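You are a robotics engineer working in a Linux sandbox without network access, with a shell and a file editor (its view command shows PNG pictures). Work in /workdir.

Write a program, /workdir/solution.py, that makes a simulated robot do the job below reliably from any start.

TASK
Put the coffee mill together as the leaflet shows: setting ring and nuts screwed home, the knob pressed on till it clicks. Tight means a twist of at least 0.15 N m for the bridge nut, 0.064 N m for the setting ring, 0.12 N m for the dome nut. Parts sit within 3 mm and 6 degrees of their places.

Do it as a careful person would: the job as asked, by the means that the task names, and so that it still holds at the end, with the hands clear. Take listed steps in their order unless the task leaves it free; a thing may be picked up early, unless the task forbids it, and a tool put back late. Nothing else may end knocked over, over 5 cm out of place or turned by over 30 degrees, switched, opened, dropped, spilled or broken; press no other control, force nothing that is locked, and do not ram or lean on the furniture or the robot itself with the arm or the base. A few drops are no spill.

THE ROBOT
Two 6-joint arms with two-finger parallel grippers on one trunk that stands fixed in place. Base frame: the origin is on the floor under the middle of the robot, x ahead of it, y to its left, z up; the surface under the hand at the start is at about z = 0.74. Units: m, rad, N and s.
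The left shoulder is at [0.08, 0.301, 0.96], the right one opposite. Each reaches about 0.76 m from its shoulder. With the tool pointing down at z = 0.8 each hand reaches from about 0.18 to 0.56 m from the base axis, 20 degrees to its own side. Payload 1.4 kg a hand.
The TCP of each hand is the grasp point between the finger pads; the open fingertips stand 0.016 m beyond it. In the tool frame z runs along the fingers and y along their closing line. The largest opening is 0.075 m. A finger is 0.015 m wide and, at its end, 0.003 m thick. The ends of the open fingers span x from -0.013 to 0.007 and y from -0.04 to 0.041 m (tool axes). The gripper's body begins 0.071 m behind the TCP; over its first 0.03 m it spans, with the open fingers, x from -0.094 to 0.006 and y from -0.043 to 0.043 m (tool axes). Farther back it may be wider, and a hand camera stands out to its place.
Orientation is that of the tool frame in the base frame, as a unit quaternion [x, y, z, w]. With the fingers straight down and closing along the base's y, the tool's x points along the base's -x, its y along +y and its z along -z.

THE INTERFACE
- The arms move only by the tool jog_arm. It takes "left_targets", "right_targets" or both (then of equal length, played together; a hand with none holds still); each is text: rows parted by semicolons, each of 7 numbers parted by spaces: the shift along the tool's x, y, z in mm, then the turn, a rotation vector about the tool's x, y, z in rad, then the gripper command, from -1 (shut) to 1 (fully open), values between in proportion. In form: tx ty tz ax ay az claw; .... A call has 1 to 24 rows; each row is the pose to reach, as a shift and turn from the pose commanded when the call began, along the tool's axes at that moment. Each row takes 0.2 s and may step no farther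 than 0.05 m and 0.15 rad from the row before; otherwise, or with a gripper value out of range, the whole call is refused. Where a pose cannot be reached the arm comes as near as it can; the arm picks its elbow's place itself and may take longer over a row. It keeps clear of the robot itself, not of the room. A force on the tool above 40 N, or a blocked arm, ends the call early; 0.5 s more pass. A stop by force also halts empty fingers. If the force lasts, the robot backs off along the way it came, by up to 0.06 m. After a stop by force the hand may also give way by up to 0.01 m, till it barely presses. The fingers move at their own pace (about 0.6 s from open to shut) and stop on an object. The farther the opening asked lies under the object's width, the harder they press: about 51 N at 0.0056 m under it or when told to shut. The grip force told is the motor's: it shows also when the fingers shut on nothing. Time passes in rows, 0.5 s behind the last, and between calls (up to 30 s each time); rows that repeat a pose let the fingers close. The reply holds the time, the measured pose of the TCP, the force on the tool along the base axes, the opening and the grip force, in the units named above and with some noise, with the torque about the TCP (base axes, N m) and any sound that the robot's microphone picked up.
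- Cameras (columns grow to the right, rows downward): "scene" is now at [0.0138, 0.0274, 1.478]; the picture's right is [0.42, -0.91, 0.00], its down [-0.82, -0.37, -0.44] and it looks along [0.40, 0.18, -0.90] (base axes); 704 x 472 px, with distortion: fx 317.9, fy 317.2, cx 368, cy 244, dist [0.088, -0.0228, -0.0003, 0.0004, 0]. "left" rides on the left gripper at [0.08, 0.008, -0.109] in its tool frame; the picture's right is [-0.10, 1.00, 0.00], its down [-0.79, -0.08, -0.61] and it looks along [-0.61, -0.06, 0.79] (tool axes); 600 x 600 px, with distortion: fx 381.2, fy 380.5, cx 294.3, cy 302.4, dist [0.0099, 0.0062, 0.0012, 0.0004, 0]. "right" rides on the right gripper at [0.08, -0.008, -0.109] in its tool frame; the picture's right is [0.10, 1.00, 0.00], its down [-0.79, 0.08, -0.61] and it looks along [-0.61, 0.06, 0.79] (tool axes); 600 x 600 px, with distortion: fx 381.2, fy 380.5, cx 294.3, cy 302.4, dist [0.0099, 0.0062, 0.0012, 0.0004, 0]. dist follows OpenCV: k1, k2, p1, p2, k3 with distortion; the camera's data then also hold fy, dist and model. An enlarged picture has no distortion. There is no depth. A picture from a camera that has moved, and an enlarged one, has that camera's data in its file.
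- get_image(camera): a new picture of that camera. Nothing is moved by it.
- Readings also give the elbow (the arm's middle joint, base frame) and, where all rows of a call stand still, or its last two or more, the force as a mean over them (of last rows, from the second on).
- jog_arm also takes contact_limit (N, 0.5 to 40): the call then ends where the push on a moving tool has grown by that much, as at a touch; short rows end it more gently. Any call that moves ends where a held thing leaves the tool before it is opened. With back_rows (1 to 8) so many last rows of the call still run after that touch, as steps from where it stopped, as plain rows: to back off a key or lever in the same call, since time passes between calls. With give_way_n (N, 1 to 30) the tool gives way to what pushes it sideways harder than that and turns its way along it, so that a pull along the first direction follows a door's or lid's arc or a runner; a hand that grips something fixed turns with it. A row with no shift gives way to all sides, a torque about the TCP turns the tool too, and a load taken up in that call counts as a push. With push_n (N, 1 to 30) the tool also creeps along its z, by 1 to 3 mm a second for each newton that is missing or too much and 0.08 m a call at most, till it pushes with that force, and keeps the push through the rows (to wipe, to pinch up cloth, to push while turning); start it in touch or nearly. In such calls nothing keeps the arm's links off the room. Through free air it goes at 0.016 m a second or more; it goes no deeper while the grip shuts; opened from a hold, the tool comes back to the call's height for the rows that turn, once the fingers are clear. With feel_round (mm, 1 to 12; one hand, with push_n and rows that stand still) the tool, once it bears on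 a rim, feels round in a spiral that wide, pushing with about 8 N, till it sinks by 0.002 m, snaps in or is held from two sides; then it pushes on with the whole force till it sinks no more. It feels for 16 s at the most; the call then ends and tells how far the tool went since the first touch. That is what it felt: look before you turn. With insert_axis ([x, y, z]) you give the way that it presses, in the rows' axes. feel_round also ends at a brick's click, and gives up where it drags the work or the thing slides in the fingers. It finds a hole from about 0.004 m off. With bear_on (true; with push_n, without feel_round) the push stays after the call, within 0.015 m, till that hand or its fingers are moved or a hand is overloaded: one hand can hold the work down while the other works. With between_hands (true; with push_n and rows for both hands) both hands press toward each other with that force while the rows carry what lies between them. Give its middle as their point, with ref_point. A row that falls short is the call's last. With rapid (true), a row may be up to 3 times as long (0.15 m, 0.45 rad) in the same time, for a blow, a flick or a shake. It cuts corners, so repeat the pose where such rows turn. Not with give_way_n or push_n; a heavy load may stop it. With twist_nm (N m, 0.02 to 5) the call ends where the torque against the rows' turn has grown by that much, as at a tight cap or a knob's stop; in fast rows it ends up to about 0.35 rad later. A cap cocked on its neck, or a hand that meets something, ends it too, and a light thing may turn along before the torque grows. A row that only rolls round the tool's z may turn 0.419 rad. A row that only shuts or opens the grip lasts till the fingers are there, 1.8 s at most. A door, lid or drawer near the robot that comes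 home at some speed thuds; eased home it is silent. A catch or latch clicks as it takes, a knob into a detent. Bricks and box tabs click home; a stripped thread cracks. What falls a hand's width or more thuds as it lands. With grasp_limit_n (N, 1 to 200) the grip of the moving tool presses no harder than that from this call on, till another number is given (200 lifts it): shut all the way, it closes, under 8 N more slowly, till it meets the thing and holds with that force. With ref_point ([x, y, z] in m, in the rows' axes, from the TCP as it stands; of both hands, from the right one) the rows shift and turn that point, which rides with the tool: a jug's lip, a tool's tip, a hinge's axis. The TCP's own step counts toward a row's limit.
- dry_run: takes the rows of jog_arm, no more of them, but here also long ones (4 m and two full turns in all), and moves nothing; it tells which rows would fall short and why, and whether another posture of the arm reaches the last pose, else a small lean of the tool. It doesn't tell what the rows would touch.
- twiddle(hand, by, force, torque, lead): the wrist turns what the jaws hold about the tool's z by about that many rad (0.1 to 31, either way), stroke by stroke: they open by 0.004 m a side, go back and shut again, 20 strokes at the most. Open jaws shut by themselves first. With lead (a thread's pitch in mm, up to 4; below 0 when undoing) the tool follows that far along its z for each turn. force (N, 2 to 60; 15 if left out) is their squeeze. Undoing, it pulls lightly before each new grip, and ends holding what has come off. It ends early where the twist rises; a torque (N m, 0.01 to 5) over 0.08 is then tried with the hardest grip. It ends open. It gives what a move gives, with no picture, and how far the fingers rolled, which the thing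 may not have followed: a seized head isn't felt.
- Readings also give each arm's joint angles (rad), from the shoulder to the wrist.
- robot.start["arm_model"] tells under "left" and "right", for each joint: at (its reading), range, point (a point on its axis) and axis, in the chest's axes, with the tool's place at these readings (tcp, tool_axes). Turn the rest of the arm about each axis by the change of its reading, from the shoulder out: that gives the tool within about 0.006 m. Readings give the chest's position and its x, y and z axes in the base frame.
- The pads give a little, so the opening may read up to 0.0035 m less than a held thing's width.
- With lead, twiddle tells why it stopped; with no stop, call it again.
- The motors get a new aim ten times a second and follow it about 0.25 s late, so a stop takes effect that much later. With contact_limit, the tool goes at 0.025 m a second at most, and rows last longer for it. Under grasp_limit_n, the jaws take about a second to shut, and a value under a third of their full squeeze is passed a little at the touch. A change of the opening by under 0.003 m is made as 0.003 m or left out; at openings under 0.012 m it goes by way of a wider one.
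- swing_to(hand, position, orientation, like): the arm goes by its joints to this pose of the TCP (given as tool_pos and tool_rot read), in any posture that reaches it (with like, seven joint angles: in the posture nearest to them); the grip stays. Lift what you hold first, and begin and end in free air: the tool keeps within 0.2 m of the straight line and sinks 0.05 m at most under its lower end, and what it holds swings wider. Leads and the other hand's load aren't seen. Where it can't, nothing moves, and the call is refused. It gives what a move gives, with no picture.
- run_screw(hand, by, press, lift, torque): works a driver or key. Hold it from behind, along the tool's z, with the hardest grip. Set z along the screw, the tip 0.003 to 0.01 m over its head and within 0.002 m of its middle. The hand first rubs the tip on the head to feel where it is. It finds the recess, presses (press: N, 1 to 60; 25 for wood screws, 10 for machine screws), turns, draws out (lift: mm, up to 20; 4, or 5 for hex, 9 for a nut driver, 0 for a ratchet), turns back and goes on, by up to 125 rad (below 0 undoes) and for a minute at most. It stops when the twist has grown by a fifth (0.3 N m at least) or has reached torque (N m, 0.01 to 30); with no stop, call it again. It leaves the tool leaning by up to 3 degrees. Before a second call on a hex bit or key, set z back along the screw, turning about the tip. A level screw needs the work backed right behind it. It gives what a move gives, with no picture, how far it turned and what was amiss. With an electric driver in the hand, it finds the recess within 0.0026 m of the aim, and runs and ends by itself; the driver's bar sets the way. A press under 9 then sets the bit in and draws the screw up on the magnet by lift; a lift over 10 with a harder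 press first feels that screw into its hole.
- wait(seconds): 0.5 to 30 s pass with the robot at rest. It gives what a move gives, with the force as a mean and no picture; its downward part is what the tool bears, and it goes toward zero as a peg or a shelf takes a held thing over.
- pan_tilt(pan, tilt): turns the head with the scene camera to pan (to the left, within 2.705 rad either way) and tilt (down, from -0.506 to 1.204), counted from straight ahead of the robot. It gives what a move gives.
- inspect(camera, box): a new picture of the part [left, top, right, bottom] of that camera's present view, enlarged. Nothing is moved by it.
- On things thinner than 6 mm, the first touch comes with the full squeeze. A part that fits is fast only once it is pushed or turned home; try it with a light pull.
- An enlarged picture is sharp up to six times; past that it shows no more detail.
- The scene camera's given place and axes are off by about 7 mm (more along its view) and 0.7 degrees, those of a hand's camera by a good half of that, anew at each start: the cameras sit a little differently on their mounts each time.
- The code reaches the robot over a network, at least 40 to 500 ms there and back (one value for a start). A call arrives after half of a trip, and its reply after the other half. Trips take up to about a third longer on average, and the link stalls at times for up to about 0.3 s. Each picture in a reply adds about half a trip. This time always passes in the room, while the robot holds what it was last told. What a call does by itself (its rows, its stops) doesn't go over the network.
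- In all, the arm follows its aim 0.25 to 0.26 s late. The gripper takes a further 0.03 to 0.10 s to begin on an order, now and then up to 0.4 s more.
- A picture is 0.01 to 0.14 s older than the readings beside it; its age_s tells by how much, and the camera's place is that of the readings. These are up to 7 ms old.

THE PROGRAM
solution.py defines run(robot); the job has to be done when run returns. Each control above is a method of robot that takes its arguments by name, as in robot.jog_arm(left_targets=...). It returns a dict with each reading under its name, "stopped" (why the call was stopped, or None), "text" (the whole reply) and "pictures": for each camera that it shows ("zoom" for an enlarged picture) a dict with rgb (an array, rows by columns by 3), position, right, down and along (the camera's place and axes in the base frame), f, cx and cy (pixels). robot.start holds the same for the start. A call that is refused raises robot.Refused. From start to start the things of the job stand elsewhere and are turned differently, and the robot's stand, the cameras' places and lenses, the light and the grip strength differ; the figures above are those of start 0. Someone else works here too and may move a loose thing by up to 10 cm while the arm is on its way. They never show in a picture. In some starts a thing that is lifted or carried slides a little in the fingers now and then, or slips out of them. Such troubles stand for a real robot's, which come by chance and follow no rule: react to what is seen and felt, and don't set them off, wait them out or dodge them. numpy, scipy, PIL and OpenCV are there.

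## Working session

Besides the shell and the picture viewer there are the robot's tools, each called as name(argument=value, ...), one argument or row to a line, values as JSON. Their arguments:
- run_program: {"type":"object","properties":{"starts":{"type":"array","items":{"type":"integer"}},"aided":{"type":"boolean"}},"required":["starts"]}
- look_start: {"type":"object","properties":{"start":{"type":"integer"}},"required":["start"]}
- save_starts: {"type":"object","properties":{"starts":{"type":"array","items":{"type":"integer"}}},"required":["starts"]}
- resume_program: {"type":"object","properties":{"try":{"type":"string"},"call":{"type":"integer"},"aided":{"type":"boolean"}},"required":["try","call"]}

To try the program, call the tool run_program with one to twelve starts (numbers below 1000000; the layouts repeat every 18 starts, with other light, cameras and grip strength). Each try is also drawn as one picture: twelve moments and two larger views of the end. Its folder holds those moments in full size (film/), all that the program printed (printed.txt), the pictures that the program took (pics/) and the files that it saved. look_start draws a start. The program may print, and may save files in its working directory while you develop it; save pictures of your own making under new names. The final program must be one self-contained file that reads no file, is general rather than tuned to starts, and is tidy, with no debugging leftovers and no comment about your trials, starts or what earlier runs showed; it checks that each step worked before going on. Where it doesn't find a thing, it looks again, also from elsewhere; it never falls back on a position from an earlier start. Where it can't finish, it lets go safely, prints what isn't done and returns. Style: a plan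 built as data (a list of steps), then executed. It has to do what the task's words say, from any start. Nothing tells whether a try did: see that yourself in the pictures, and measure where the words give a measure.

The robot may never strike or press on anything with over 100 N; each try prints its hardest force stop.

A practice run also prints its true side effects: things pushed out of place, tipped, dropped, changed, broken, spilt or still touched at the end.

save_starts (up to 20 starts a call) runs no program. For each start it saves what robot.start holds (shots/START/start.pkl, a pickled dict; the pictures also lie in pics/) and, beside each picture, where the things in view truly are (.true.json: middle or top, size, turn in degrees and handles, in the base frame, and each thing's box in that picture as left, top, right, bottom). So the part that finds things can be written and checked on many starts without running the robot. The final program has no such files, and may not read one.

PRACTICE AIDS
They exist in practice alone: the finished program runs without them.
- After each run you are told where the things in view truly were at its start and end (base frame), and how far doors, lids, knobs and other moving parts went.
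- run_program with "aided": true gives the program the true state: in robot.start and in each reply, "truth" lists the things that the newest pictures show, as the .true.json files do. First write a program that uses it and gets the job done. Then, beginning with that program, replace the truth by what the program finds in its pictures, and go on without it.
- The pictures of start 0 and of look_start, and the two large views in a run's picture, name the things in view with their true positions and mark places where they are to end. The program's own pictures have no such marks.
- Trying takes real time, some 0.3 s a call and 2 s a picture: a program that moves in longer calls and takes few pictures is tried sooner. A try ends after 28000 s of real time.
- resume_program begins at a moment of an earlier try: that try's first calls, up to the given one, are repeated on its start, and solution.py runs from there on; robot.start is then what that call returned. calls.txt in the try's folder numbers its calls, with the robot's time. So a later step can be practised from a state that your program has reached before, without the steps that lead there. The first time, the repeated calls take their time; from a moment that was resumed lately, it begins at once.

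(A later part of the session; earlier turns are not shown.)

```bash
cd /workdir; ls runs/004_start1/pics; python3 -c "
from PIL import Image
ims=[Image.open(f'runs/004_start1/pics/{i:03d}_zoom.png') for i in (3,4,5,6)]
W,H=ims[0].size
o=Image.new('RGB',(2*W,2*H))
for k,im in enumerate(ims): o.paste(im,((k%2)*W,(k//2)*H))
o.save('/tmp/leaf.png')
ims=[Image.open(f'runs/004_start1/pics/{i:03d}_zoom.png') for i in (7,8,9,10,11)]
o=Image.new('RGB',(2*W,3*H))
for k,im in enumerate(ims): o.paste(im,((k%2)*W,(k//2)*H))
o.save('/tmp/parts.png')
"
```

```text
000_left.json
000_left.png
000_right.json
000_right.png
000_scene.json
000_scene.png
002_zoom.json
002_zoom.png
003_zoom.json
003_zoom.png
004_zoom.json
004_zoom.png
005_zoom.json
005_zoom.png
006_zoom.json
006_zoom.png
007_zoom.json
007_zoom.png
008_zoom.json
008_zoom.png
009_zoom.json
009_zoom.png
010_zoom.json
010_zoom.png
011_zoom.json
011_zoom.png
```

View /tmp/leaf.png

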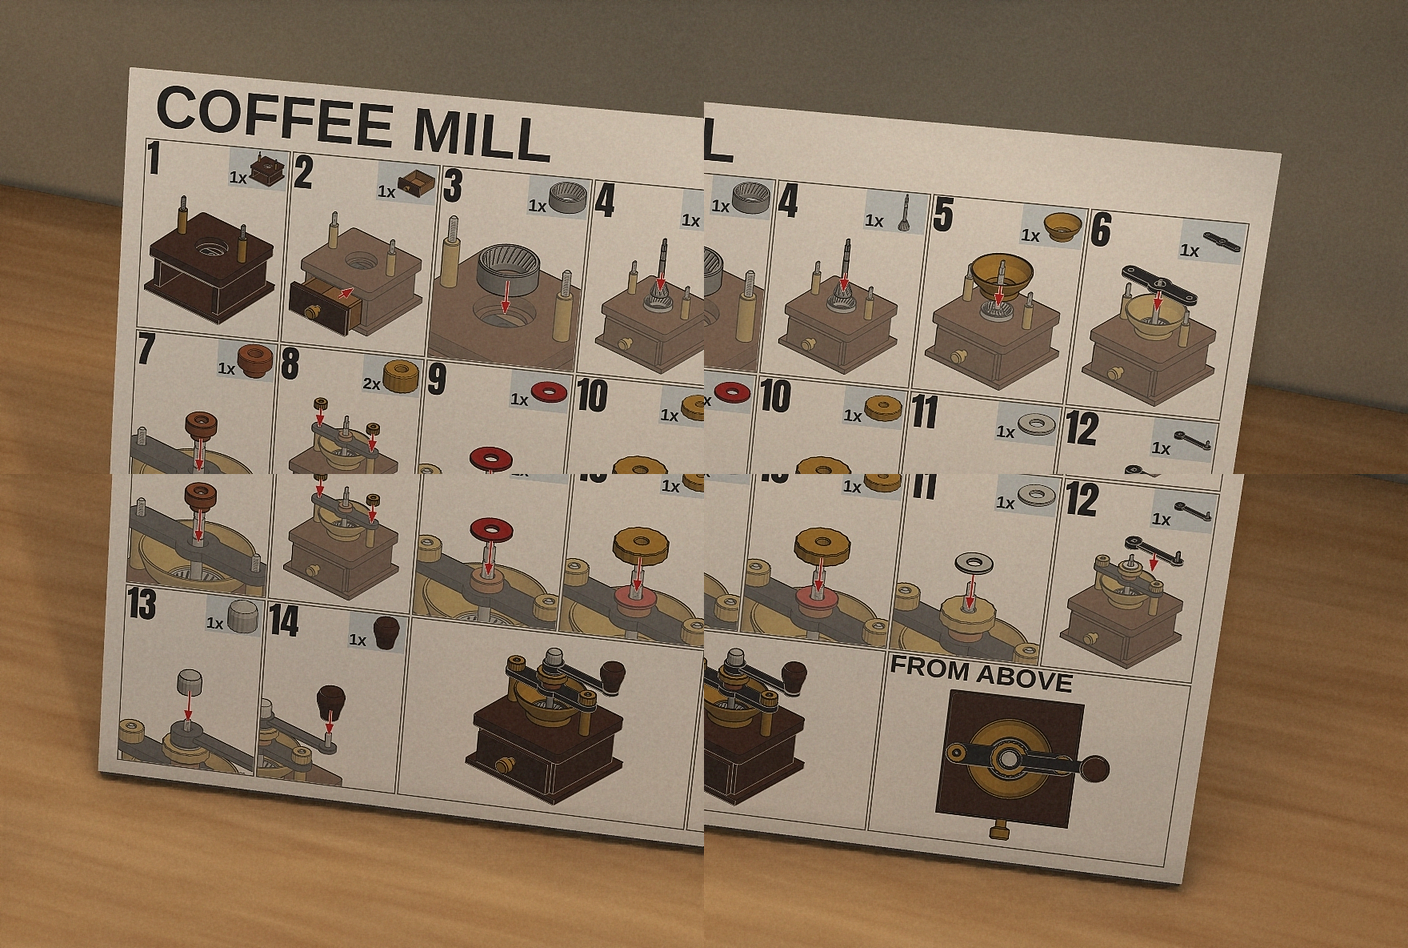

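View /tmp/parts.png

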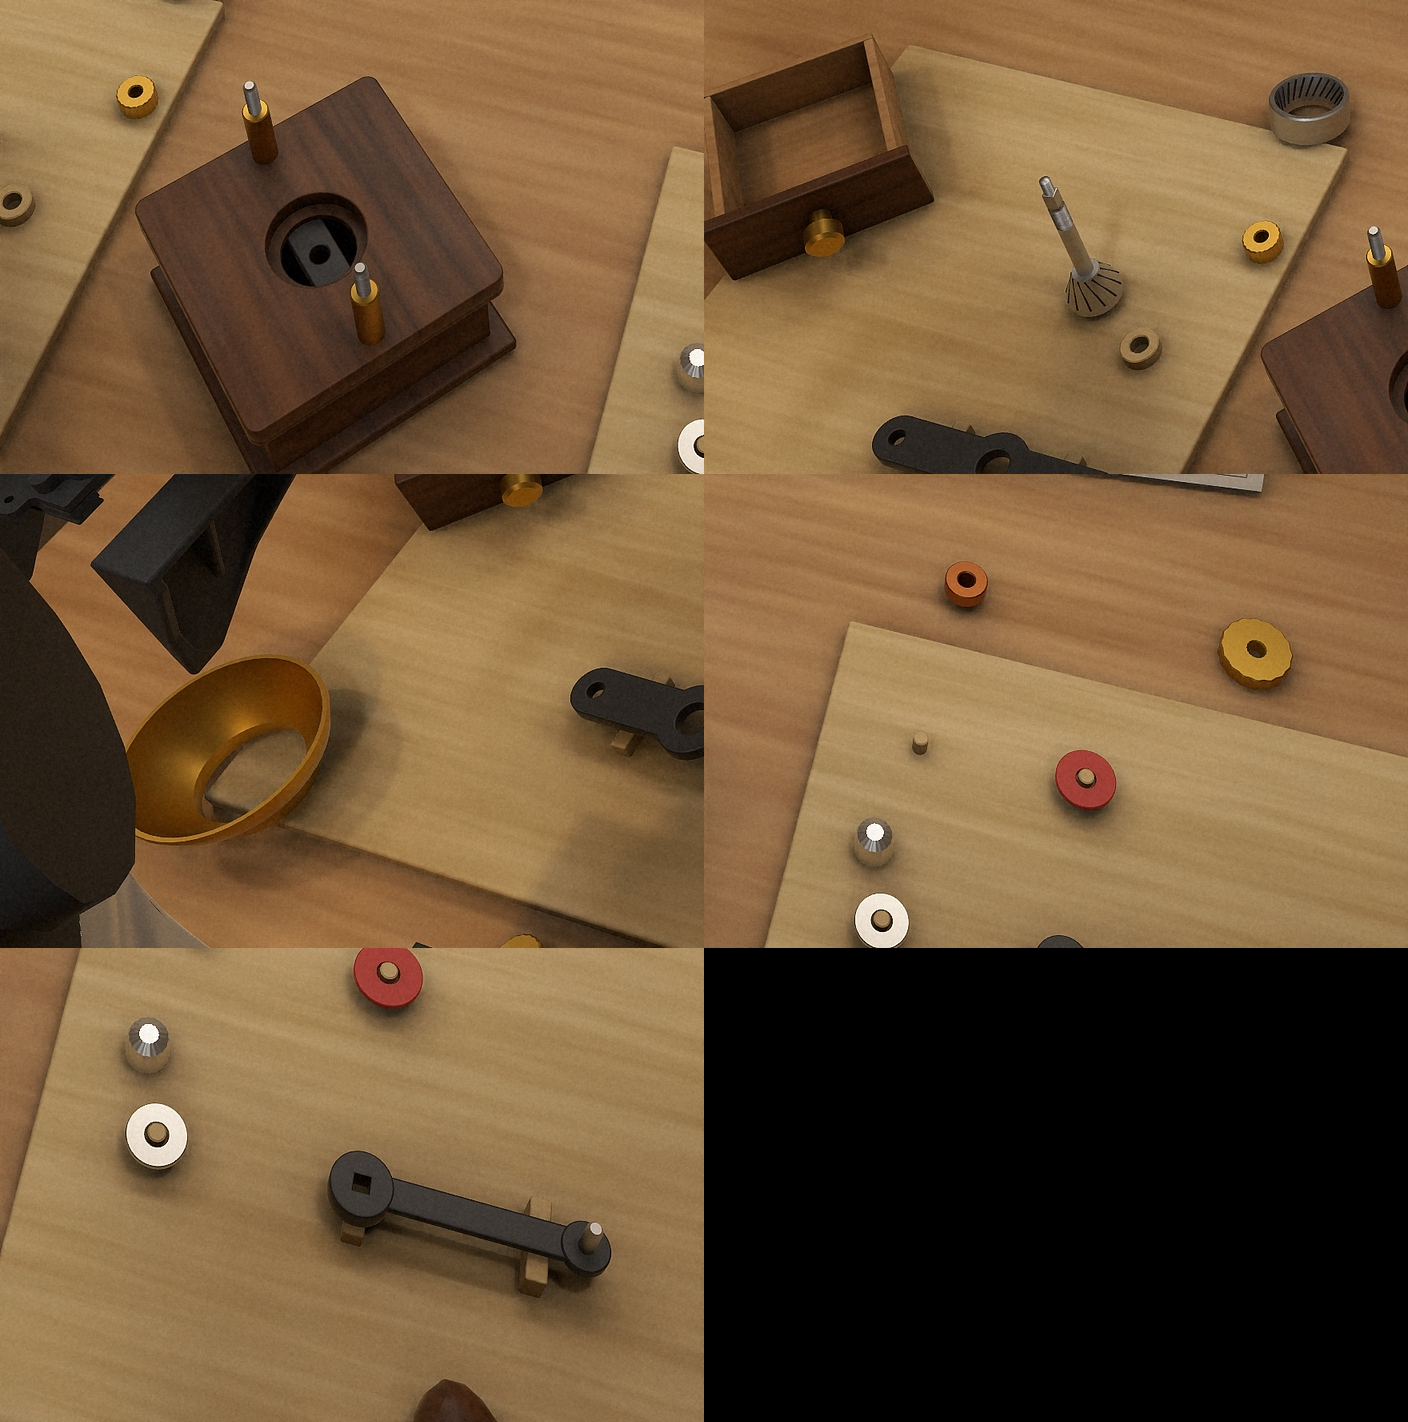

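```bash
cd /workdir; cat > /tmp/lay.py <<'EOF'
import json,pickle,collections
import numpy as np
T=collections.defaultdict(list)
for s in range(18):
    th={}
    for c in ('scene','left','right'):
        for t in json.load(open(f'shots/{s}/pics/000_{c}.true.json'))['things']:
            th[(t['name'],tuple(t['centre']))]=t
    for (n,_),t in th.items(): T[n].append((s,t))
for n,l in T.items():
    print(n, l[0][1]['size'])
    print('  '+' | '.join(f"{s}: {t['centre'][0]:.3f} {t['centre'][1]:.3f} {t['centre'][2]:.3f} y{t['yaw']:.0f} t{t['tilt']}" + ('' if t['size']==l[0][1]['size'] else ' S'+str(t['size'])) for s,t in l))
for s in range(18):
    d=pickle.load(open(f'shots/{s}/start.pkl','rb'))
    print(s,d['left_tool_pos'],d['right_tool_pos'],d['head pan, tilt'],d['chest position'],[round(d['pictures'][c]['f']) for c in ('scene','left','right')], [d['pictures'][c]['rgb'].shape for c in ('scene','left')])
EOF
python3 /tmp/lay.py
```

```text
mill case [0.128, 0.128, 0.128]
  0: 0.363 0.273 0.804 y85 t0 | 1: 0.369 0.241 0.804 y-130 t0 | 2: 0.319 0.157 0.804 y70 t0 | 3: 0.362 0.096 0.804 y-84 t0 | 4: 0.274 0.140 0.804 y-73 t0 | 5: 0.411 0.076 0.804 y166 t0 | 6: 0.435 0.115 0.804 y-113 t0 | 7: 0.390 0.010 0.804 y-103 t0 | 8: 0.344 0.054 0.804 y-13 t0 | 9: 0.426 0.083 0.804 y133 t0 | 10: 0.498 0.117 0.804 y74 t0 | 11: 0.368 0.230 0.804 y133 t0 | 12: 0.419 0.003 0.804 y86 t0 | 13: 0.473 0.107 0.804 y-105 t0 | 14: 0.307 0.142 0.804 y-108 t0 | 15: 0.393 0.212 0.804 y165 t0 | 16: 0.345 0.068 0.804 y-127 t0 | 17: 0.348 0.205 0.804 y-102 t0
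grounds drawer [0.1, 0.123, 0.044]
  0: 0.424 0.607 0.772 y177 t0 | 1: 0.409 0.624 0.772 y-45 t0 | 2: 0.496 0.599 0.771 y2 t9 | 3: 0.429 0.395 0.772 y-94 t0 | 4: 0.470 0.541 0.770 y107 t7 | 5: 0.498 0.481 0.772 y1 t0 | 6: 0.483 0.479 0.772 y-77 t0 | 7: 0.443 0.420 0.772 y54 t0 | 8: 0.403 0.461 0.769 y161 t8 | 9: 0.546 0.515 0.769 y-122 t7 | 10: 0.510 0.508 0.772 y-50 t0 | 11: 0.418 0.655 0.770 y64 t7 | 12: 0.550 0.458 0.770 y110 t8 | 13: 0.618 0.539 0.771 y-13 t8 | 14: 0.404 0.560 0.770 y150 t7 | 15: 0.480 0.538 0.772 y-102 t0 | 16: 0.412 0.408 0.772 y-90 t0 | 17: 0.431 0.599 0.771 y10 t8
ring burr [0.044, 0.044, 0.018]
  0: 0.523 0.431 0.756 y78 t21 | 1: 0.526 0.393 0.755 y30 t17 | 2: 0.577 0.438 0.755 y179 t17 | 3: 0.446 0.298 0.759 y-78 t0 | 4: 0.485 0.324 0.759 y-121 t0 | 5: 0.540 0.295 0.759 y37 t0 | 6: 0.551 0.309 0.759 y17 t0 | 7: 0.536 0.238 0.759 y145 t0 | 8: 0.533 0.214 0.749 y178 t0 | 9: 0.582 0.335 0.759 y108 t0 | 10: 0.596 0.350 0.759 y9 t0 | 11: 0.546 0.500 0.759 y-161 t0 | 12: 0.628 0.291 0.749 y-107 t0 | 13: 0.641 0.350 0.759 y17 t0 | 14: 0.450 0.431 0.759 y-123 t0 | 16: 0.498 0.280 0.758 y-64 t28 | 17: 0.445 0.402 0.759 y31 t0
burr spindle [0.027, 0.027, 0.104]
  0: 0.409 0.471 0.802 y88 t0 | 1: 0.390 0.445 0.802 y-79 t0 | 2: 0.482 0.500 0.802 y-20 t0 | 3: 0.377 0.269 0.802 y-108 t0 | 4: 0.447 0.261 0.802 y154 t0 | 5: 0.483 0.193 0.792 y44 t0 | 6: 0.350 0.611 0.748 y4 t97 | 7: 0.396 0.241 0.802 y-97 t0 | 8: 0.359 0.292 0.758 y-136 t97 | 9: 0.523 0.324 0.802 y-10 t0 | 10: 0.337 0.556 0.792 y151 t0 | 11: 0.264 0.486 0.802 y-117 t0 | 12: 0.379 0.362 0.802 y1 t0 | 13: 0.314 0.220 0.746 y116 t99 | 14: 0.344 0.369 0.802 y-119 t0 | 15: 0.287 0.464 0.802 y145 t0 | 16: 0.227 0.335 0.802 y110 t0 | 17: 0.232 0.316 0.802 y146 t0
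bearing bridge [0.124, 0.032, 0.008]
  0: 0.300 0.466 0.763 y-96 t0 | 1: 0.293 0.437 0.763 y-89 t0 | 2: 0.349 0.381 0.763 y-86 t0 | 3: 0.286 0.274 0.763 y-94 t0 | 4: 0.297 0.330 0.763 y-94 t0 | 5: 0.339 0.288 0.763 y-90 t0 | 6: 0.339 0.338 0.763 y-90 t0 | 7: 0.348 0.202 0.763 y-79 t0 | 8: 0.293 0.242 0.763 y-91 t0 | 9: 0.389 0.288 0.763 y-90 t0 | 10: 0.389 0.338 0.763 y-90 t0 | 11: 0.341 0.433 0.763 y-86 t0 | 12: 0.389 0.238 0.763 y-90 t0 | 13: 0.463 0.336 0.763 y-92 t0 | 14: 0.289 0.338 0.763 y-90 t0 | 15: 0.339 0.438 0.763 y-90 t0 | 16: 0.278 0.278 0.763 y-90 t0 | 17: 0.289 0.388 0.763 y-90 t0
spindle bush [0.022, 0.022, 0.015]
  0: 0.545 0.053 0.748 y114 t0 | 1: 0.532 0.053 0.748 y38 t0 | 2: 0.525 -0.003 0.757 y-163 t0 | 3: 0.494 -0.133 0.757 y25 t0 | 4: 0.526 -0.059 0.750 y88 t90 | 5: 0.586 -0.122 0.748 y103 t180 | 6: 0.491 -0.073 0.757 y-24 t0 | 7: 0.553 -0.333 0.757 y122 t0 | 8: 0.504 -0.169 0.757 y170 t0 | 9: 0.637 -0.310 0.748 y-67 t0 | 10: 0.591 -0.093 0.757 y-149 t0 | 11: 0.570 0.037 0.757 y-51 t0 | 12: 0.605 -0.172 0.757 y117 t0 | 13: 0.644 -0.040 0.757 y179 t0 | 14: 0.475 -0.077 0.757 y-106 t0 | 15: 0.575 0.041 0.748 y35 t0 | 16: 0.491 -0.146 0.757 y2 t0 | 17: 0.439 -0.045 0.757 y85 t0
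thrust washer [0.028, 0.028, 0.002]
  0: 0.444 -0.070 0.760 y-95 t0 | 1: 0.440 -0.021 0.760 y-89 t0 | 2: 0.505 -0.086 0.760 y-89 t0 | 3: 0.447 -0.186 0.760 y-90 t0 | 4: 0.447 -0.136 0.760 y-90 t0 | 5: 0.497 -0.186 0.760 y-90 t0 | 6: 0.497 -0.136 0.760 y-90 t0 | 7: 0.497 -0.236 0.760 y-90 t0 | 8: 0.447 -0.236 0.760 y-90 t0 | 9: 0.547 -0.186 0.760 y-90 t0 | 10: 0.562 -0.147 0.760 y-91 t0 | 11: 0.523 -0.033 0.760 y-93 t0 | 12: 0.572 -0.263 0.760 y-98 t0 | 13: 0.597 -0.136 0.760 y-90 t0 | 14: 0.454 -0.152 0.760 y-106 t0 | 15: 0.504 -0.039 0.760 y-88 t0 | 16: 0.447 -0.186 0.760 y-90 t0 | 17: 0.447 -0.086 0.760 y-90 t0
lock washer [0.024, 0.024, 0.002]
  0: 0.363 0.015 0.760 y-95 t0 | 1: 0.351 0.056 0.760 y-89 t0 | 2: 0.416 -0.010 0.760 y-89 t0 | 3: 0.359 -0.108 0.760 y-90 t0 | 4: 0.359 -0.058 0.760 y-90 t0 | 5: 0.409 -0.108 0.760 y-90 t0 | 6: 0.409 -0.058 0.760 y-90 t0 | 7: 0.409 -0.158 0.760 y-90 t0 | 8: 0.359 -0.158 0.760 y-90 t0 | 9: 0.459 -0.108 0.760 y-90 t0 | 10: 0.475 -0.068 0.760 y-91 t0 | 11: 0.439 0.049 0.760 y-93 t0 | 12: 0.496 -0.174 0.760 y-98 t0 | 13: 0.509 -0.058 0.760 y-90 t0 | 14: 0.390 -0.054 0.760 y-106 t0 | 15: 0.413 0.036 0.760 y-88 t0 | 16: 0.359 -0.108 0.760 y-90 t0 | 17: 0.359 -0.008 0.760 y-90 t0
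mill crank [0.103, 0.024, 0.027]
  0: 0.354 -0.103 0.772 y-95 t0 | 1: 0.353 -0.062 0.772 y-89 t0 | 2: 0.418 -0.127 0.772 y-89 t0 | 3: 0.359 -0.225 0.772 y-90 t0 | 4: 0.359 -0.176 0.772 y-90 t0 | 5: 0.409 -0.226 0.772 y-90 t0 | 6: 0.409 -0.176 0.772 y-90 t0 | 7: 0.409 -0.276 0.772 y-90 t0 | 8: 0.359 -0.275 0.772 y-90 t0 | 9: 0.459 -0.225 0.772 y-90 t0 | 10: 0.473 -0.186 0.772 y-91 t0 | 11: 0.434 -0.068 0.772 y-93 t0 | 12: 0.479 -0.290 0.772 y-98 t0 | 13: 0.509 -0.175 0.772 y-90 t0 | 14: 0.359 -0.167 0.772 y-106 t0 | 15: 0.417 -0.081 0.772 y-88 t0 | 16: 0.359 -0.226 0.772 y-90 t0 | 17: 0.359 -0.126 0.772 y-90 t0
bridge nut [0.02, 0.02, 0.011]
  0: 0.237 0.395 0.755 y159 t0 | 1: 0.441 0.377 0.755 y120 t0 | 1: 0.188 0.456 0.745 y-69 t0 | 2: 0.284 0.290 0.750 y114 t39 | 2: 0.257 0.375 0.750 y-173 t39 | 3: 0.212 0.175 0.745 y-21 t180 | 4: 0.376 0.365 0.755 y-48 t0 | 4: 0.197 0.289 0.745 y82 t0 | 5: 0.240 0.326 0.745 y169 t0 | 5: 0.279 0.340 0.755 y88 t0 | 6: 0.233 0.307 0.745 y-103 t0 | 6: 0.369 0.448 0.755 y-69 t0 | 7: 0.279 0.147 0.755 y92 t0 | 7: 0.536 0.151 0.750 y-85 t44 | 8: 0.243 0.176 0.755 y-36 t0 | 8: 0.426 0.196 0.755 y107 t0 | 9: 0.289 0.241 0.745 y62 t0 | 9: 0.534 0.223 0.755 y-23 t0 | 10: 0.488 0.377 0.755 y-36 t0 | 10: 0.329 0.399 0.755 y-51 t0 | 11: 0.548 0.386 0.755 y143 t0 | 11: 0.265 0.366 0.755 y91 t0 | 12: 0.457 0.238 0.755 y159 t0 | 12: 0.401 0.461 0.745 y178 t0 | 13: 0.404 0.417 0.755 y-4 t0 | 13: 0.575 0.245 0.750 y14 t45 | 14: 0.228 0.398 0.755 y-27 t0 | 15: 0.234 0.456 0.745 y15 t0 | 15: 0.303 0.548 0.755 y-95 t0 | 16: 0.501 0.510 0.745 y65 t0 | 16: 0.362 0.316 0.755 y53 t0 | 17: 0.230 0.461 0.755 y-15 t0 | 17: 0.333 0.499 0.755 y-64 t0
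setting ring [0.036, 0.036, 0.009]
  0: 0.499 -0.041 0.754 y-84 t0 | 1: 0.538 -0.094 0.744 y95 t0 | 2: 0.467 -0.144 0.754 y96 t0 | 3: 0.553 -0.252 0.744 y69 t0 | 4: 0.308 -0.193 0.754 y-119 t0 | 5: 0.497 -0.270 0.754 y-90 t0 | 6: 0.464 -0.205 0.754 y-170 t0 | 7: 0.461 -0.317 0.754 y-117 t0 | 8: 0.526 -0.227 0.744 y-28 t0 | 9: 0.650 -0.201 0.744 y-93 t0 | 10: 0.409 -0.145 0.754 y-126 t0 | 11: 0.563 -0.129 0.754 y35 t0 | 13: 0.646 -0.230 0.754 y169 t0 | 14: 0.413 -0.200 0.754 y130 t0 | 15: 0.569 -0.009 0.751 y-166 t24 | 16: 0.481 -0.274 0.754 y4 t0 | 17: 0.555 -0.156 0.744 y67 t0
dome nut [0.018, 0.018, 0.016]
  0: 0.192 -0.048 0.748 y-31 t0 | 1: 0.385 0.068 0.758 y-173 t0 | 2: 0.422 0.047 0.748 y-130 t0 | 3: 0.222 -0.197 0.758 y149 t0 | 4: 0.241 -0.217 0.758 y26 t0 | 5: 0.243 -0.276 0.748 y-119 t0 | 6: 0.278 -0.248 0.758 y-156 t0 | 7: 0.265 -0.200 0.758 y-76 t0 | 8: 0.286 -0.433 0.749 y172 t86 | 9: 0.336 -0.172 0.758 y-122 t0 | 10: 0.422 0.007 0.748 y141 t0 | 11: 0.301 -0.116 0.758 y30 t0 | 12: 0.283 -0.179 0.748 y-128 t0 | 13: 0.589 -0.306 0.749 y0 t86 | 14: 0.263 -0.094 0.758 y11 t0 | 15: 0.360 0.081 0.758 y-83 t0 | 16: 0.482 -0.339 0.758 y0 t0 | 17: 0.238 0.056 0.748 y156 t0
crank knob [0.028, 0.028, 0.035]
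  0: 0.311 -0.018 0.762 y139 t76 | 1: 0.281 -0.069 0.763 y-107 t76 | 2: 0.344 -0.167 0.763 y32 t76 | 3: 0.267 -0.240 0.767 y-90 t0 | 4: 0.574 -0.139 0.752 y167 t76 | 5: 0.603 -0.190 0.753 y-45 t83 | 6: 0.597 -0.157 0.752 y-61 t76 | 7: 0.318 -0.202 0.762 y47 t76 | 8: 0.422 -0.306 0.763 y56 t76 | 9: 0.411 -0.250 0.763 y62 t76 | 10: 0.357 -0.226 0.762 y175 t76 | 11: 0.341 -0.078 0.767 y-93 t0 | 12: 0.394 -0.236 0.763 y166 t76 | 13: 0.402 -0.157 0.762 y-116 t76 | 14: 0.318 -0.106 0.762 y146 t76 | 15: 0.318 -0.049 0.763 y83 t76 | 16: 0.536 -0.176 0.752 y115 t76 | 17: 0.479 -0.169 0.763 y66 t76
crank parts board [0.28, 0.3, 0.024]
  0: 0.352 -0.077 0.752 y-95 t0 | 3: 0.355 -0.200 0.752 y-90 t0 | 6: 0.405 -0.150 0.752 y-90 t0 | 7: 0.405 -0.250 0.752 y-90 t0 | 8: 0.355 -0.250 0.752 y-90 t0 | 12: 0.479 -0.264 0.752 y-98 t0 | 14: 0.361 -0.141 0.752 y-106 t0 | 15: 0.412 -0.056 0.752 y-88 t0 | 16: 0.355 -0.200 0.752 y-90 t0 | 17: 0.355 -0.100 0.752 y-90 t0
burr parts board [0.28, 0.3, 0.019]
  0: 0.372 0.521 0.749 y-96 t0 | 1: 0.358 0.500 0.749 y-89 t0 | 2: 0.411 0.448 0.749 y-86 t0 | 3: 0.356 0.332 0.749 y-94 t0 | 4: 0.367 0.388 0.749 y-94 t0 | 5: 0.405 0.350 0.749 y-90 t0 | 9: 0.455 0.350 0.749 y-90 t0 | 10: 0.455 0.400 0.749 y-90 t0 | 11: 0.403 0.499 0.749 y-86 t0 | 12: 0.455 0.300 0.749 y-90 t0 | 13: 0.532 0.395 0.749 y-92 t0 | 14: 0.355 0.400 0.749 y-90 t0 | 15: 0.405 0.500 0.749 y-90 t0 | 17: 0.355 0.450 0.749 y-90 t0
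mill leaflet [0.42, 0.193, 0.265]
  0: 0.691 0.221 0.873 y-88 t0
mill funnel [0.084, 0.084, 0.036]
  1: 0.219 0.617 0.768 y-80 t0 | 2: 0.523 0.290 0.763 y126 t13 | 3: 0.278 0.413 0.768 y-94 t0 | 4: 0.242 0.499 0.768 y-36 t0 | 5: 0.347 0.512 0.763 y-173 t13 | 6: 0.262 0.538 0.764 y-168 t16 | 7: 0.271 0.390 0.768 y-22 t0 | 8: 0.245 0.392 0.768 y34 t0 | 9: 0.368 0.499 0.766 y71 t21 | 10: 0.315 0.480 0.768 y175 t0 | 11: 0.272 0.578 0.768 y37 t0 | 12: 0.585 0.151 0.765 y-103 t18 | 13: 0.418 0.511 0.768 y-30 t0 | 14: 0.271 0.476 0.768 y-90 t0 | 15: 0.309 0.665 0.763 y-133 t12 | 16: 0.262 0.455 0.768 y-50 t0
0 [0.3359, 0.311, 0.9917] [0.2714, -0.0153, 0.9921] [0.431, 1.114] [-0.0001, 0.0003, 0.9598] [318, 381, 381] [(472, 704, 3), (600, 600, 3)]
1 [0.2033, 0.5198, 0.9932] [0.302, -0.3923, 0.99] [0.653, 1.021] [0.0001, -0.0002, 0.9599] [341, 381, 381] [(472, 704, 3), (600, 600, 3)]
2 [0.2236, 0.502, 0.9908] [0.2917, -0.4154, 0.9894] [0.543, 1.143] [-0.0002, 0.0001, 0.96] [262, 381, 381] [(472, 704, 3), (600, 600, 3)]
3 [0.3087, 0.1265, 0.9927] [0.3054, -0.1323, 0.9917] [0.195, 1.122] [0.0, -0.0001, 0.96] [268, 381, 381] [(472, 704, 3), (600, 600, 3)]
4 [0.2539, 0.4761, 0.9907] [0.2714, -0.4508, 0.9899] [0.599, 1.201] [-0.0, 0.0001, 0.9599] [295, 381, 381] [(472, 704, 3), (600, 600, 3)]
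5 [0.2791, 0.4439, 0.9915] [0.2818, -0.1762, 1.0171] [0.33, 1.129] [-0.0, -0.0, 0.9599] [308, 381, 381] [(472, 704, 3), (600, 600, 3)]
6 [0.3257, 0.2224, 0.9931] [0.307, -0.1241, 0.9923] [0.473, 1.124] [0.0, 0.0001, 0.9602] [314, 381, 381] [(472, 704, 3), (600, 600, 3)]
7 [0.2981, 0.4104, 0.9911] [0.3171, -0.2338, 0.9926] [0.173, 1.091] [-0.0001, 0.0, 0.9599] [264, 381, 381] [(472, 704, 3), (600, 600, 3)]
8 [0.27, 0.0501, 0.9936] [0.2839, -0.1758, 0.9918] [0.073, 1.114] [-0.0, 0.0002, 0.96] [363, 381, 381] [(472, 704, 3), (600, 600, 3)]
9 [0.2754, 0.4463, 1.0117] [0.2493, -0.4756, 0.9912] [0.173, 0.888] [-0.0, -0.0, 0.96] [295, 381, 381] [(472, 704, 3), (600, 600, 3)]
10 [0.2966, 0.1521, 0.9916] [0.2847, -0.436, 0.9902] [0.534, 1.114] [-0.0001, -0.0, 0.9599] [298, 381, 381] [(472, 704, 3), (600, 600, 3)]
11 [0.2071, 0.5183, 0.9923] [0.2992, -0.3963, 0.9912] [0.667, 1.084] [-0.0001, -0.0001, 0.9599] [267, 381, 381] [(472, 704, 3), (600, 600, 3)]
12 [0.2838, 0.4369, 0.9907] [0.2834, -0.1768, 0.9924] [0.019, 1.033] [0.0001, 0.0, 0.96] [276, 381, 381] [(472, 704, 3), (600, 600, 3)]
13 [0.2614, 0.466, 0.9918] [0.2644, -0.4598, 0.9896] [0.363, 1.056] [0.0, -0.0001, 0.9599] [323, 381, 381] [(472, 704, 3), (600, 600, 3)]
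14 [0.3064, 0.1371, 0.9927] [0.2759, -0.4415, 0.9894] [0.475, 1.133] [-0.0001, 0.0, 0.96] [308, 381, 381] [(472, 704, 3), (600, 600, 3)]
15 [0.2902, 0.2683, 0.9923] [0.3019, -0.3948, 0.989] [0.674, 1.119] [-0.0, 0.0001, 0.9599] [261, 381, 381] [(472, 704, 3), (600, 600, 3)]
16 [0.3159, 0.1142, 0.9928] [0.3325, -0.2121, 0.9926] [0.281, 1.082] [-0.0, -0.0, 0.9601] [280, 381, 381] [(472, 704, 3), (600, 600, 3)]
17 [0.3233, 0.2293, 0.9925] [0.287, -0.4241, 0.9894] [0.49, 1.112] [-0.0, 0.0001, 0.9599] [260, 381, 381] [(472, 704, 3), (600, 600, 3)]
```

```bash
cd /workdir; python3 -c "
import pickle
from PIL import Image
for part in range(2):
    o=Image.new('RGB',(3*704,3*472))
    for k in range(9):
        d=pickle.load(open(f'shots/{part*9+k}/start.pkl','rb'))
        o.paste(Image.fromarray(d['pictures']['scene']['rgb']),((k%3)*704,(k//3)*472))
    o.save(f'/tmp/all{part}.png')
"
```

```text
(no output)
```

View /tmp/all0.png

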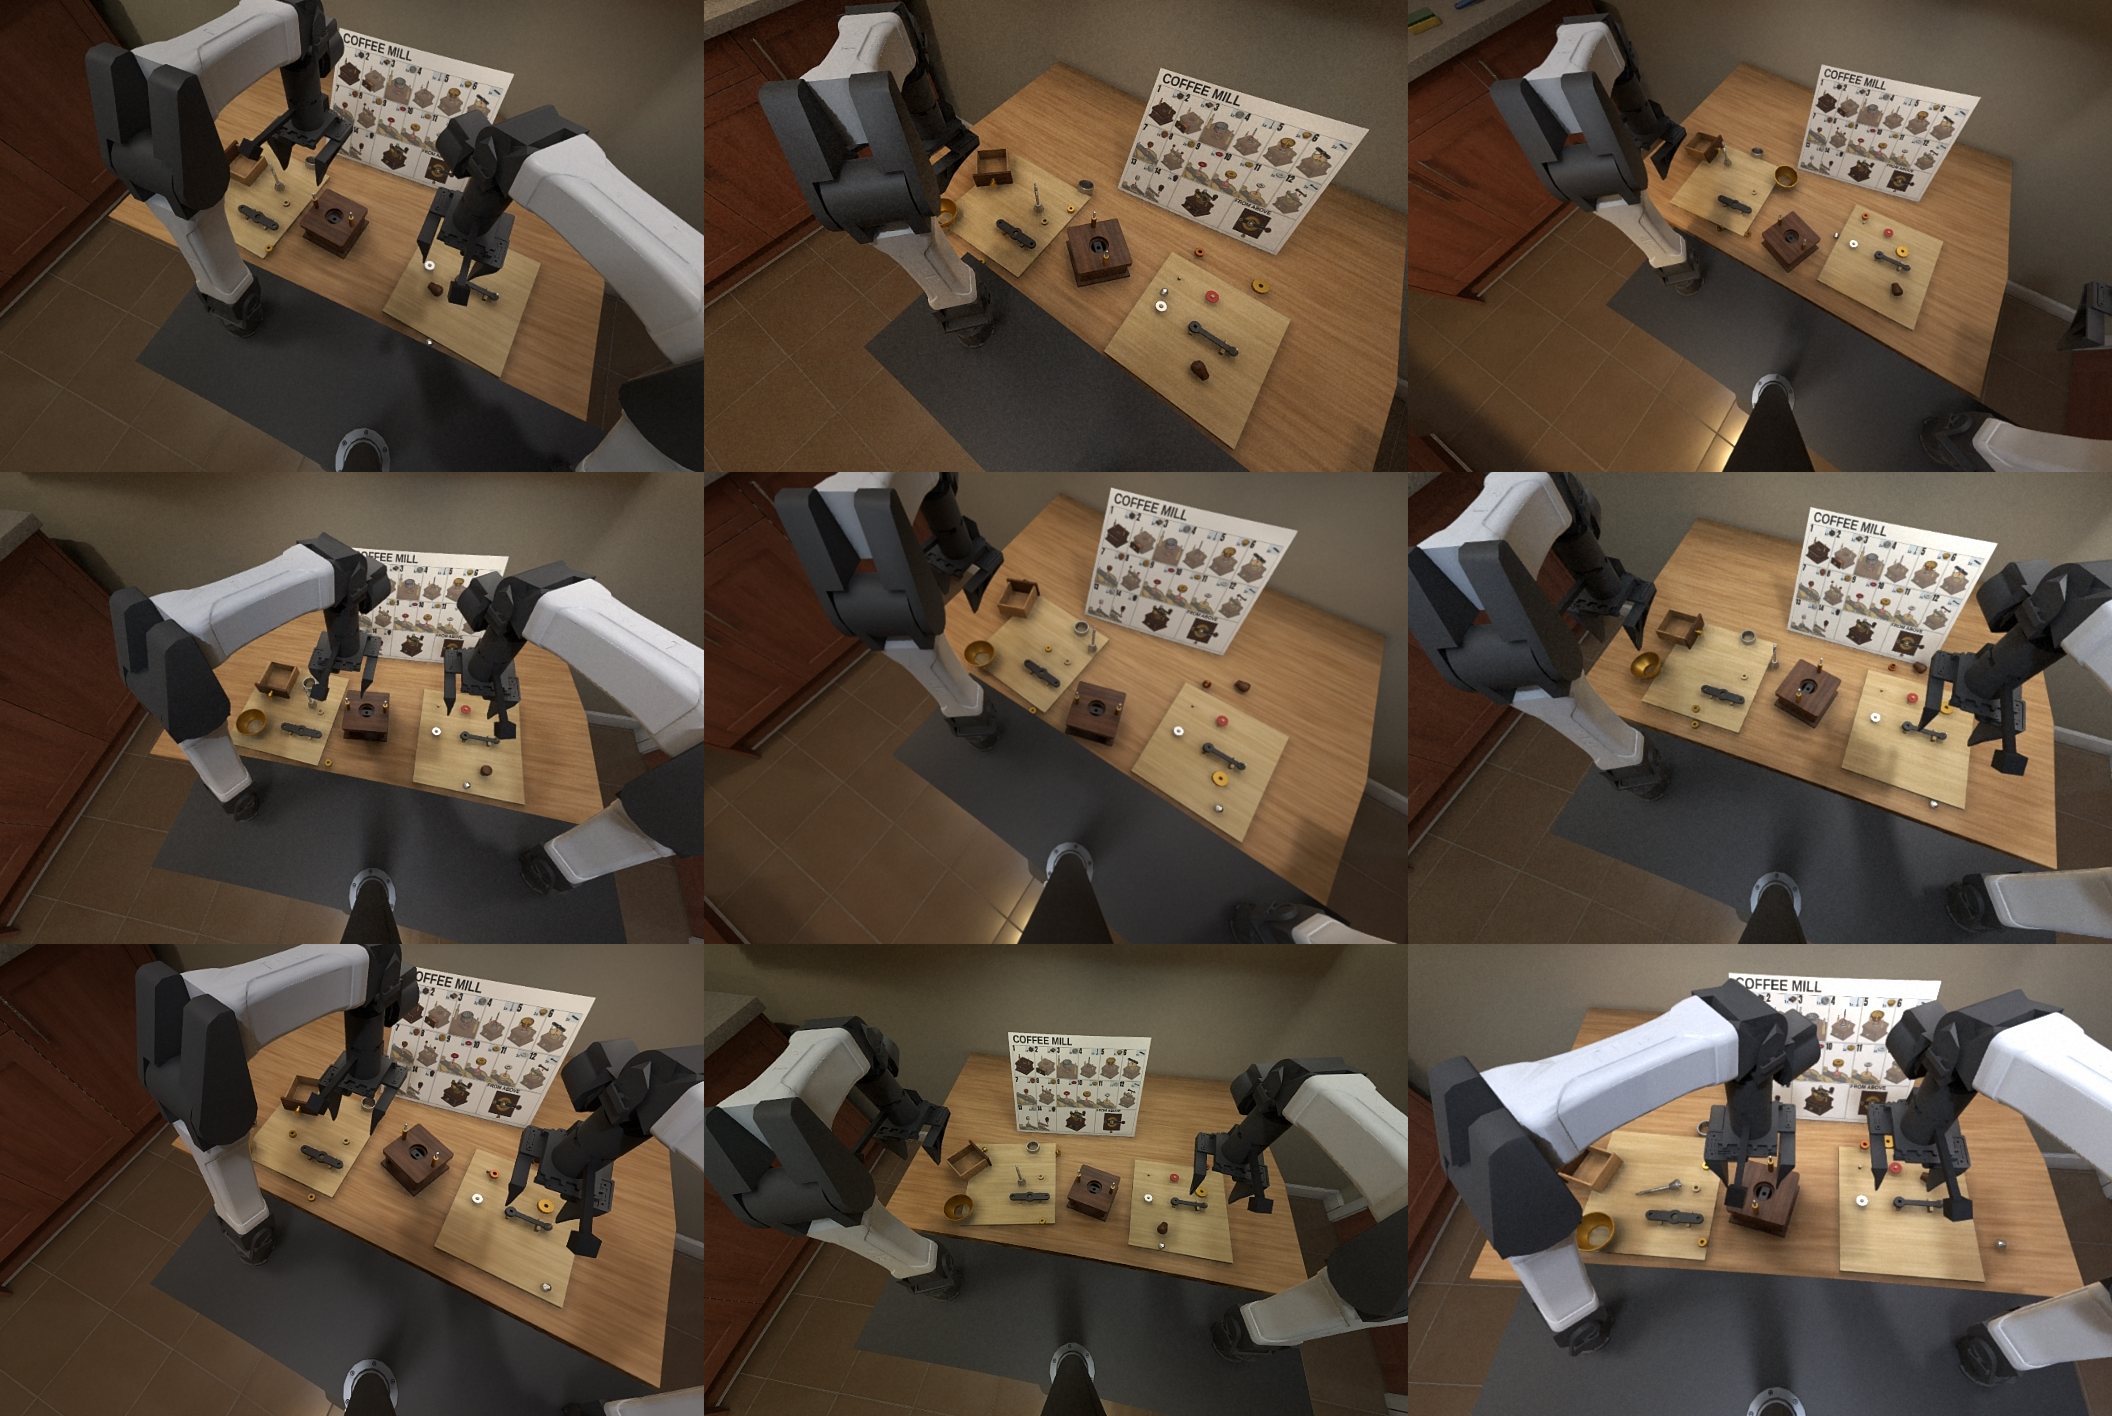

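```bash
cd /workdir; cat > solution.py <<'EOF'
import numpy as np, time, pickle
from scipy.spatial.transform import Rotation as Rot
np.set_printoptions(precision=2,suppress=True,linewidth=200)
def run(robot):
    log=[]
    def jog(rows,**k):
        t0=time.time()
        r=robot.jog_arm(left_targets=';'.join(' '.join(f'{v:.4f}' for v in row) for row in rows),**k)
        p=np.array(r['left_tool_pos']); R=Rot.from_quat(r['left_tool_rot'])
        print(np.array(rows[-1]), 't',r['t'], p*1000, np.degrees((R*Rot.from_quat([0,1,0,0]).inv()).as_rotvec()), r['left_force'], r['left_joint angles'], r['stopped'], list(r['pictures']), round(time.time()-t0,2))
        return r
    r=robot.dry_run(left_targets='0 0 50 0 0 0 1; 0 0 -200 0 0 0 1'); print(r)
    r=jog([[0,0,0,0,0,0,1]]); print(r['text']); print(r.keys())
    jog([[0,0,20*i,0,0,0,1] for i in range(1,5)])
    jog([[0,0,0,0,0,0,1]])
    for ax in range(3):
        for s in (1,1,1,1,1,1,1,1,-1,-1,-1,-1,-1,-1,-1,-1,-1,-1):
            d=[0]*6+[1]; d[ax]=s*1.0
            jog([d])
    for ax in range(3):
        for s in (20,-20,-20,20):
            d=[0]*6+[1]; d[ax]=s
            jog([d])
    for s in (1,-1,-1,1):
        jog([[0,0,0,0,0,s*0.1*i,1] for i in range(1,6)])
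    t0=time.time(); r=robot.get_image(camera='left'); print(time.time()-t0, r.keys())
    t0=time.time(); r=robot.inspect(camera='left',box=[200,200,400,400]); print(time.time()-t0, r['pictures']['zoom']['rgb'].shape)
    t0=time.time(); r=robot.inspect(camera='left',box=[150,200,450,300]); print(time.time()-t0, r['pictures']['zoom']['rgb'].shape)
    t0=time.time(); r=robot.wait(seconds=10); print(time.time()-t0, r['text'])
EOF
```

```text
(no output)
```

run_program(
  starts=[0],
)

```text
start 0: the program ran to its end; ended at 91 s after 78 calls; force stops 0; side effects: none; picture: runs/005_start0/film.png
truly, at the start (base frame, m): mill case middle [0.363, 0.273, 0.804], turned 85.0 degrees; grounds drawer middle [0.424, 0.607, 0.772], turned 177.0 degrees; ring burr middle [0.523, 0.431, 0.756], turned 78.0 degrees; burr spindle middle [0.409, 0.471, 0.802], turned 88.0 degrees; bearing bridge middle [0.3, 0.466, 0.763], turned -96.0 degrees; spindle bush middle [0.545, 0.053, 0.748], turned 114.0 degrees; thrust washer middle [0.444, -0.07, 0.76], turned -95.0 degrees; lock washer middle [0.363, 0.015, 0.76], turned -95.0 degrees; mill crank middle [0.354, -0.103, 0.772], turned -95.0 degrees; bridge nut middle [0.237, 0.395, 0.755], turned 159.0 degrees; setting ring middle [0.499, -0.041, 0.754], turned -84.0 degrees; dome nut middle [0.192, -0.048, 0.748], turned -31.0 degrees; crank knob middle [0.311, -0.018, 0.762], turned 139.0 degrees; crank parts board middle [0.352, -0.077, 0.752], turned -95.0 degrees; burr parts board middle [0.372, 0.521, 0.749], turned -96.0 degrees; mill leaflet middle [0.691, 0.221, 0.873], turned -88.0 degrees
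truly, at the end (base frame, m): mill case middle [0.363, 0.273, 0.804], turned 85.0 degrees; grounds drawer middle [0.424, 0.607, 0.772], turned 177.0 degrees; ring burr middle [0.523, 0.431, 0.756], turned 78.0 degrees; burr spindle middle [0.409, 0.471, 0.802], turned 88.0 degrees; bearing bridge middle [0.3, 0.466, 0.763], turned -96.0 degrees; spindle bush middle [0.545, 0.053, 0.748], turned 114.0 degrees; thrust washer middle [0.444, -0.07, 0.76], turned -95.0 degrees; lock washer middle [0.363, 0.015, 0.76], turned -95.0 degrees; mill crank middle [0.354, -0.103, 0.772], turned -95.0 degrees; bridge nut middle [0.237, 0.395, 0.755], turned 159.0 degrees; setting ring middle [0.499, -0.041, 0.754], turned -84.0 degrees; dome nut middle [0.192, -0.048, 0.748], turned -31.0 degrees; crank knob middle [0.311, -0.018, 0.762], turned 139.0 degrees; crank parts board middle [0.352, -0.077, 0.752], turned -95.0 degrees; burr parts board middle [0.372, 0.521, 0.749], turned -96.0 degrees; mill leaflet middle [0.691, 0.221, 0.873], turned -88.0 degrees
  0   1] t 65.7 [337.2 291.3 911.4] [ 0.46  0.11 -0.34] [2.4, 0.7, 0.6] [0.033, 0.222, 0.0, 1.854, 1.068, 1.58, 0.026] None [] 0.67
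[ 0 20  0  0  0  0  1] t 66.8 [337.4 307.6 911.5] [ 0.57  0.11 -0.23] [0.5, -0.6, -1.3] [-0.019, 0.223, 0.0, 1.852, 1.068, 1.58, -0.023] None [] 0.79
[ 0  0 20  0  0  0  1] t 67.8 [340.1 307.7 898.8] [ 0.57 -1.26 -0.11] [-0.6, -1.2, 2.3] [-0.019, 0.223, 0.0, 1.899, 0.995, 1.58, -0.023] None [] 1.15
[  0   0 -20   0   0   0   1] t 68.8 [333.7 307.3 907.2] [ 0.46  0.57 -0.23] [-1.1, 0.3, -3.1] [-0.017, 0.222, 0.0, 1.871, 1.059, 1.58, -0.023] None [] 0.71
[  0   0 -20   0   0   0   1] t 69.8 [335.5 307.5 927.6] [ 0.46  0.23 -0.23] [-1.6, 0.5, -3.2] [-0.019, 0.204, 0.0, 1.81, 1.131, 1.58, -0.023] None [] 0.67
[ 0  0 20  0  0  0  1] t 70.8 [340.6 308.2 918.3] [ 0.57 -1.38 -0.23] [0.4, -1.4, 2.0] [-0.021, 0.204, 0.0, 1.841, 1.07, 1.58, -0.024] None [] 0.65
[0.  0.  0.  0.  0.  0.5 1. ] t 72.7 [338.1 311.2 912.1] [  0.46   0.   -28.38] [-1.0, 0.4, -1.3] [0.035, 0.204, 0.0, 1.873, 1.063, 1.578, -0.461] None [] 1.3
[ 0.   0.   0.   0.   0.  -0.5  1. ] t 74.7 [337.9 308.3 914.3] [ 0.46 -0.69 -0.92] [0.3, -0.4, 0.0] [-0.019, 0.209, 0.0, 1.855, 1.065, 1.58, -0.035] None [] 1.83
[ 0.   0.   0.   0.   0.  -0.5  1. ] t 76.5 [340.4 307.4 913.6] [ 0.46 -0.46 27.77] [1.2, -0.7, 0.0] [-0.082, 0.209, 0.0, 1.859, 1.066, 1.58, 0.4] None [] 1.37
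[0.  0.  0.  0.  0.  0.5 1. ] t 78.5 [337.2 310.6 913.6] [ 0.46 -0.57  0.34] [-0.7, 0.6, -0.8] [-0.03, 0.209, 0.0, 1.859, 1.063, 1.58, -0.023] None [] 1.36
1.3333144187927246 dict_keys(['stopped', 'text', 'taken', 'pictures'])
0.9716606140136719 (600, 600, 3)
0.9029521942138672 (600, 600, 3)
6.608027935028076 t: 90.7
left_tool_pos: [0.337, 0.3106, 0.9136]
left_tool_rot: [-0.003, 1.0, 0.004, 0.004]
left_force: [-1.2, 1.1, -0.4]
left_mean force: [-1.51, 0.42, -0.45]
left_ft_torque: [0.03, -0.01, 0.01]
left_width: 0.0749
left_grasp_force: 0.1
left_joint angles: [-0.03, 0.209, 0.0, 1.859, 1.065, 1.58, -0.023]
left_elbow: [0.135, 0.3021, 1.218]
right_tool_pos: [0.2714, -0.0152, 0.9921]
right_tool_rot: [-0.003, 1.0, 0.004, -0.003]
right_force: [0.7, -0.1, 0.2]
right_mean force: [0.0, -0.06, 0.13]
right_ft_torque: [0.02, 0.0, -0.01]
right_width: 0.0749
right_grasp_force: 0.1
right_joint angles: [0.836, 0.438, 0.0, 1.239, 1.461, 1.562, 0.831]
right_elbow: [0.1489, -0.2021, 1.1991]
chest position: [-0.0001, 0.0003, 0.9598]
chest axes: [[1.0, 0.0, 0.0], [0.0, 1.0, 0.0], [0.0, 0.0, 1.0]]
head pan, tilt: [0.431, 1.114]
```

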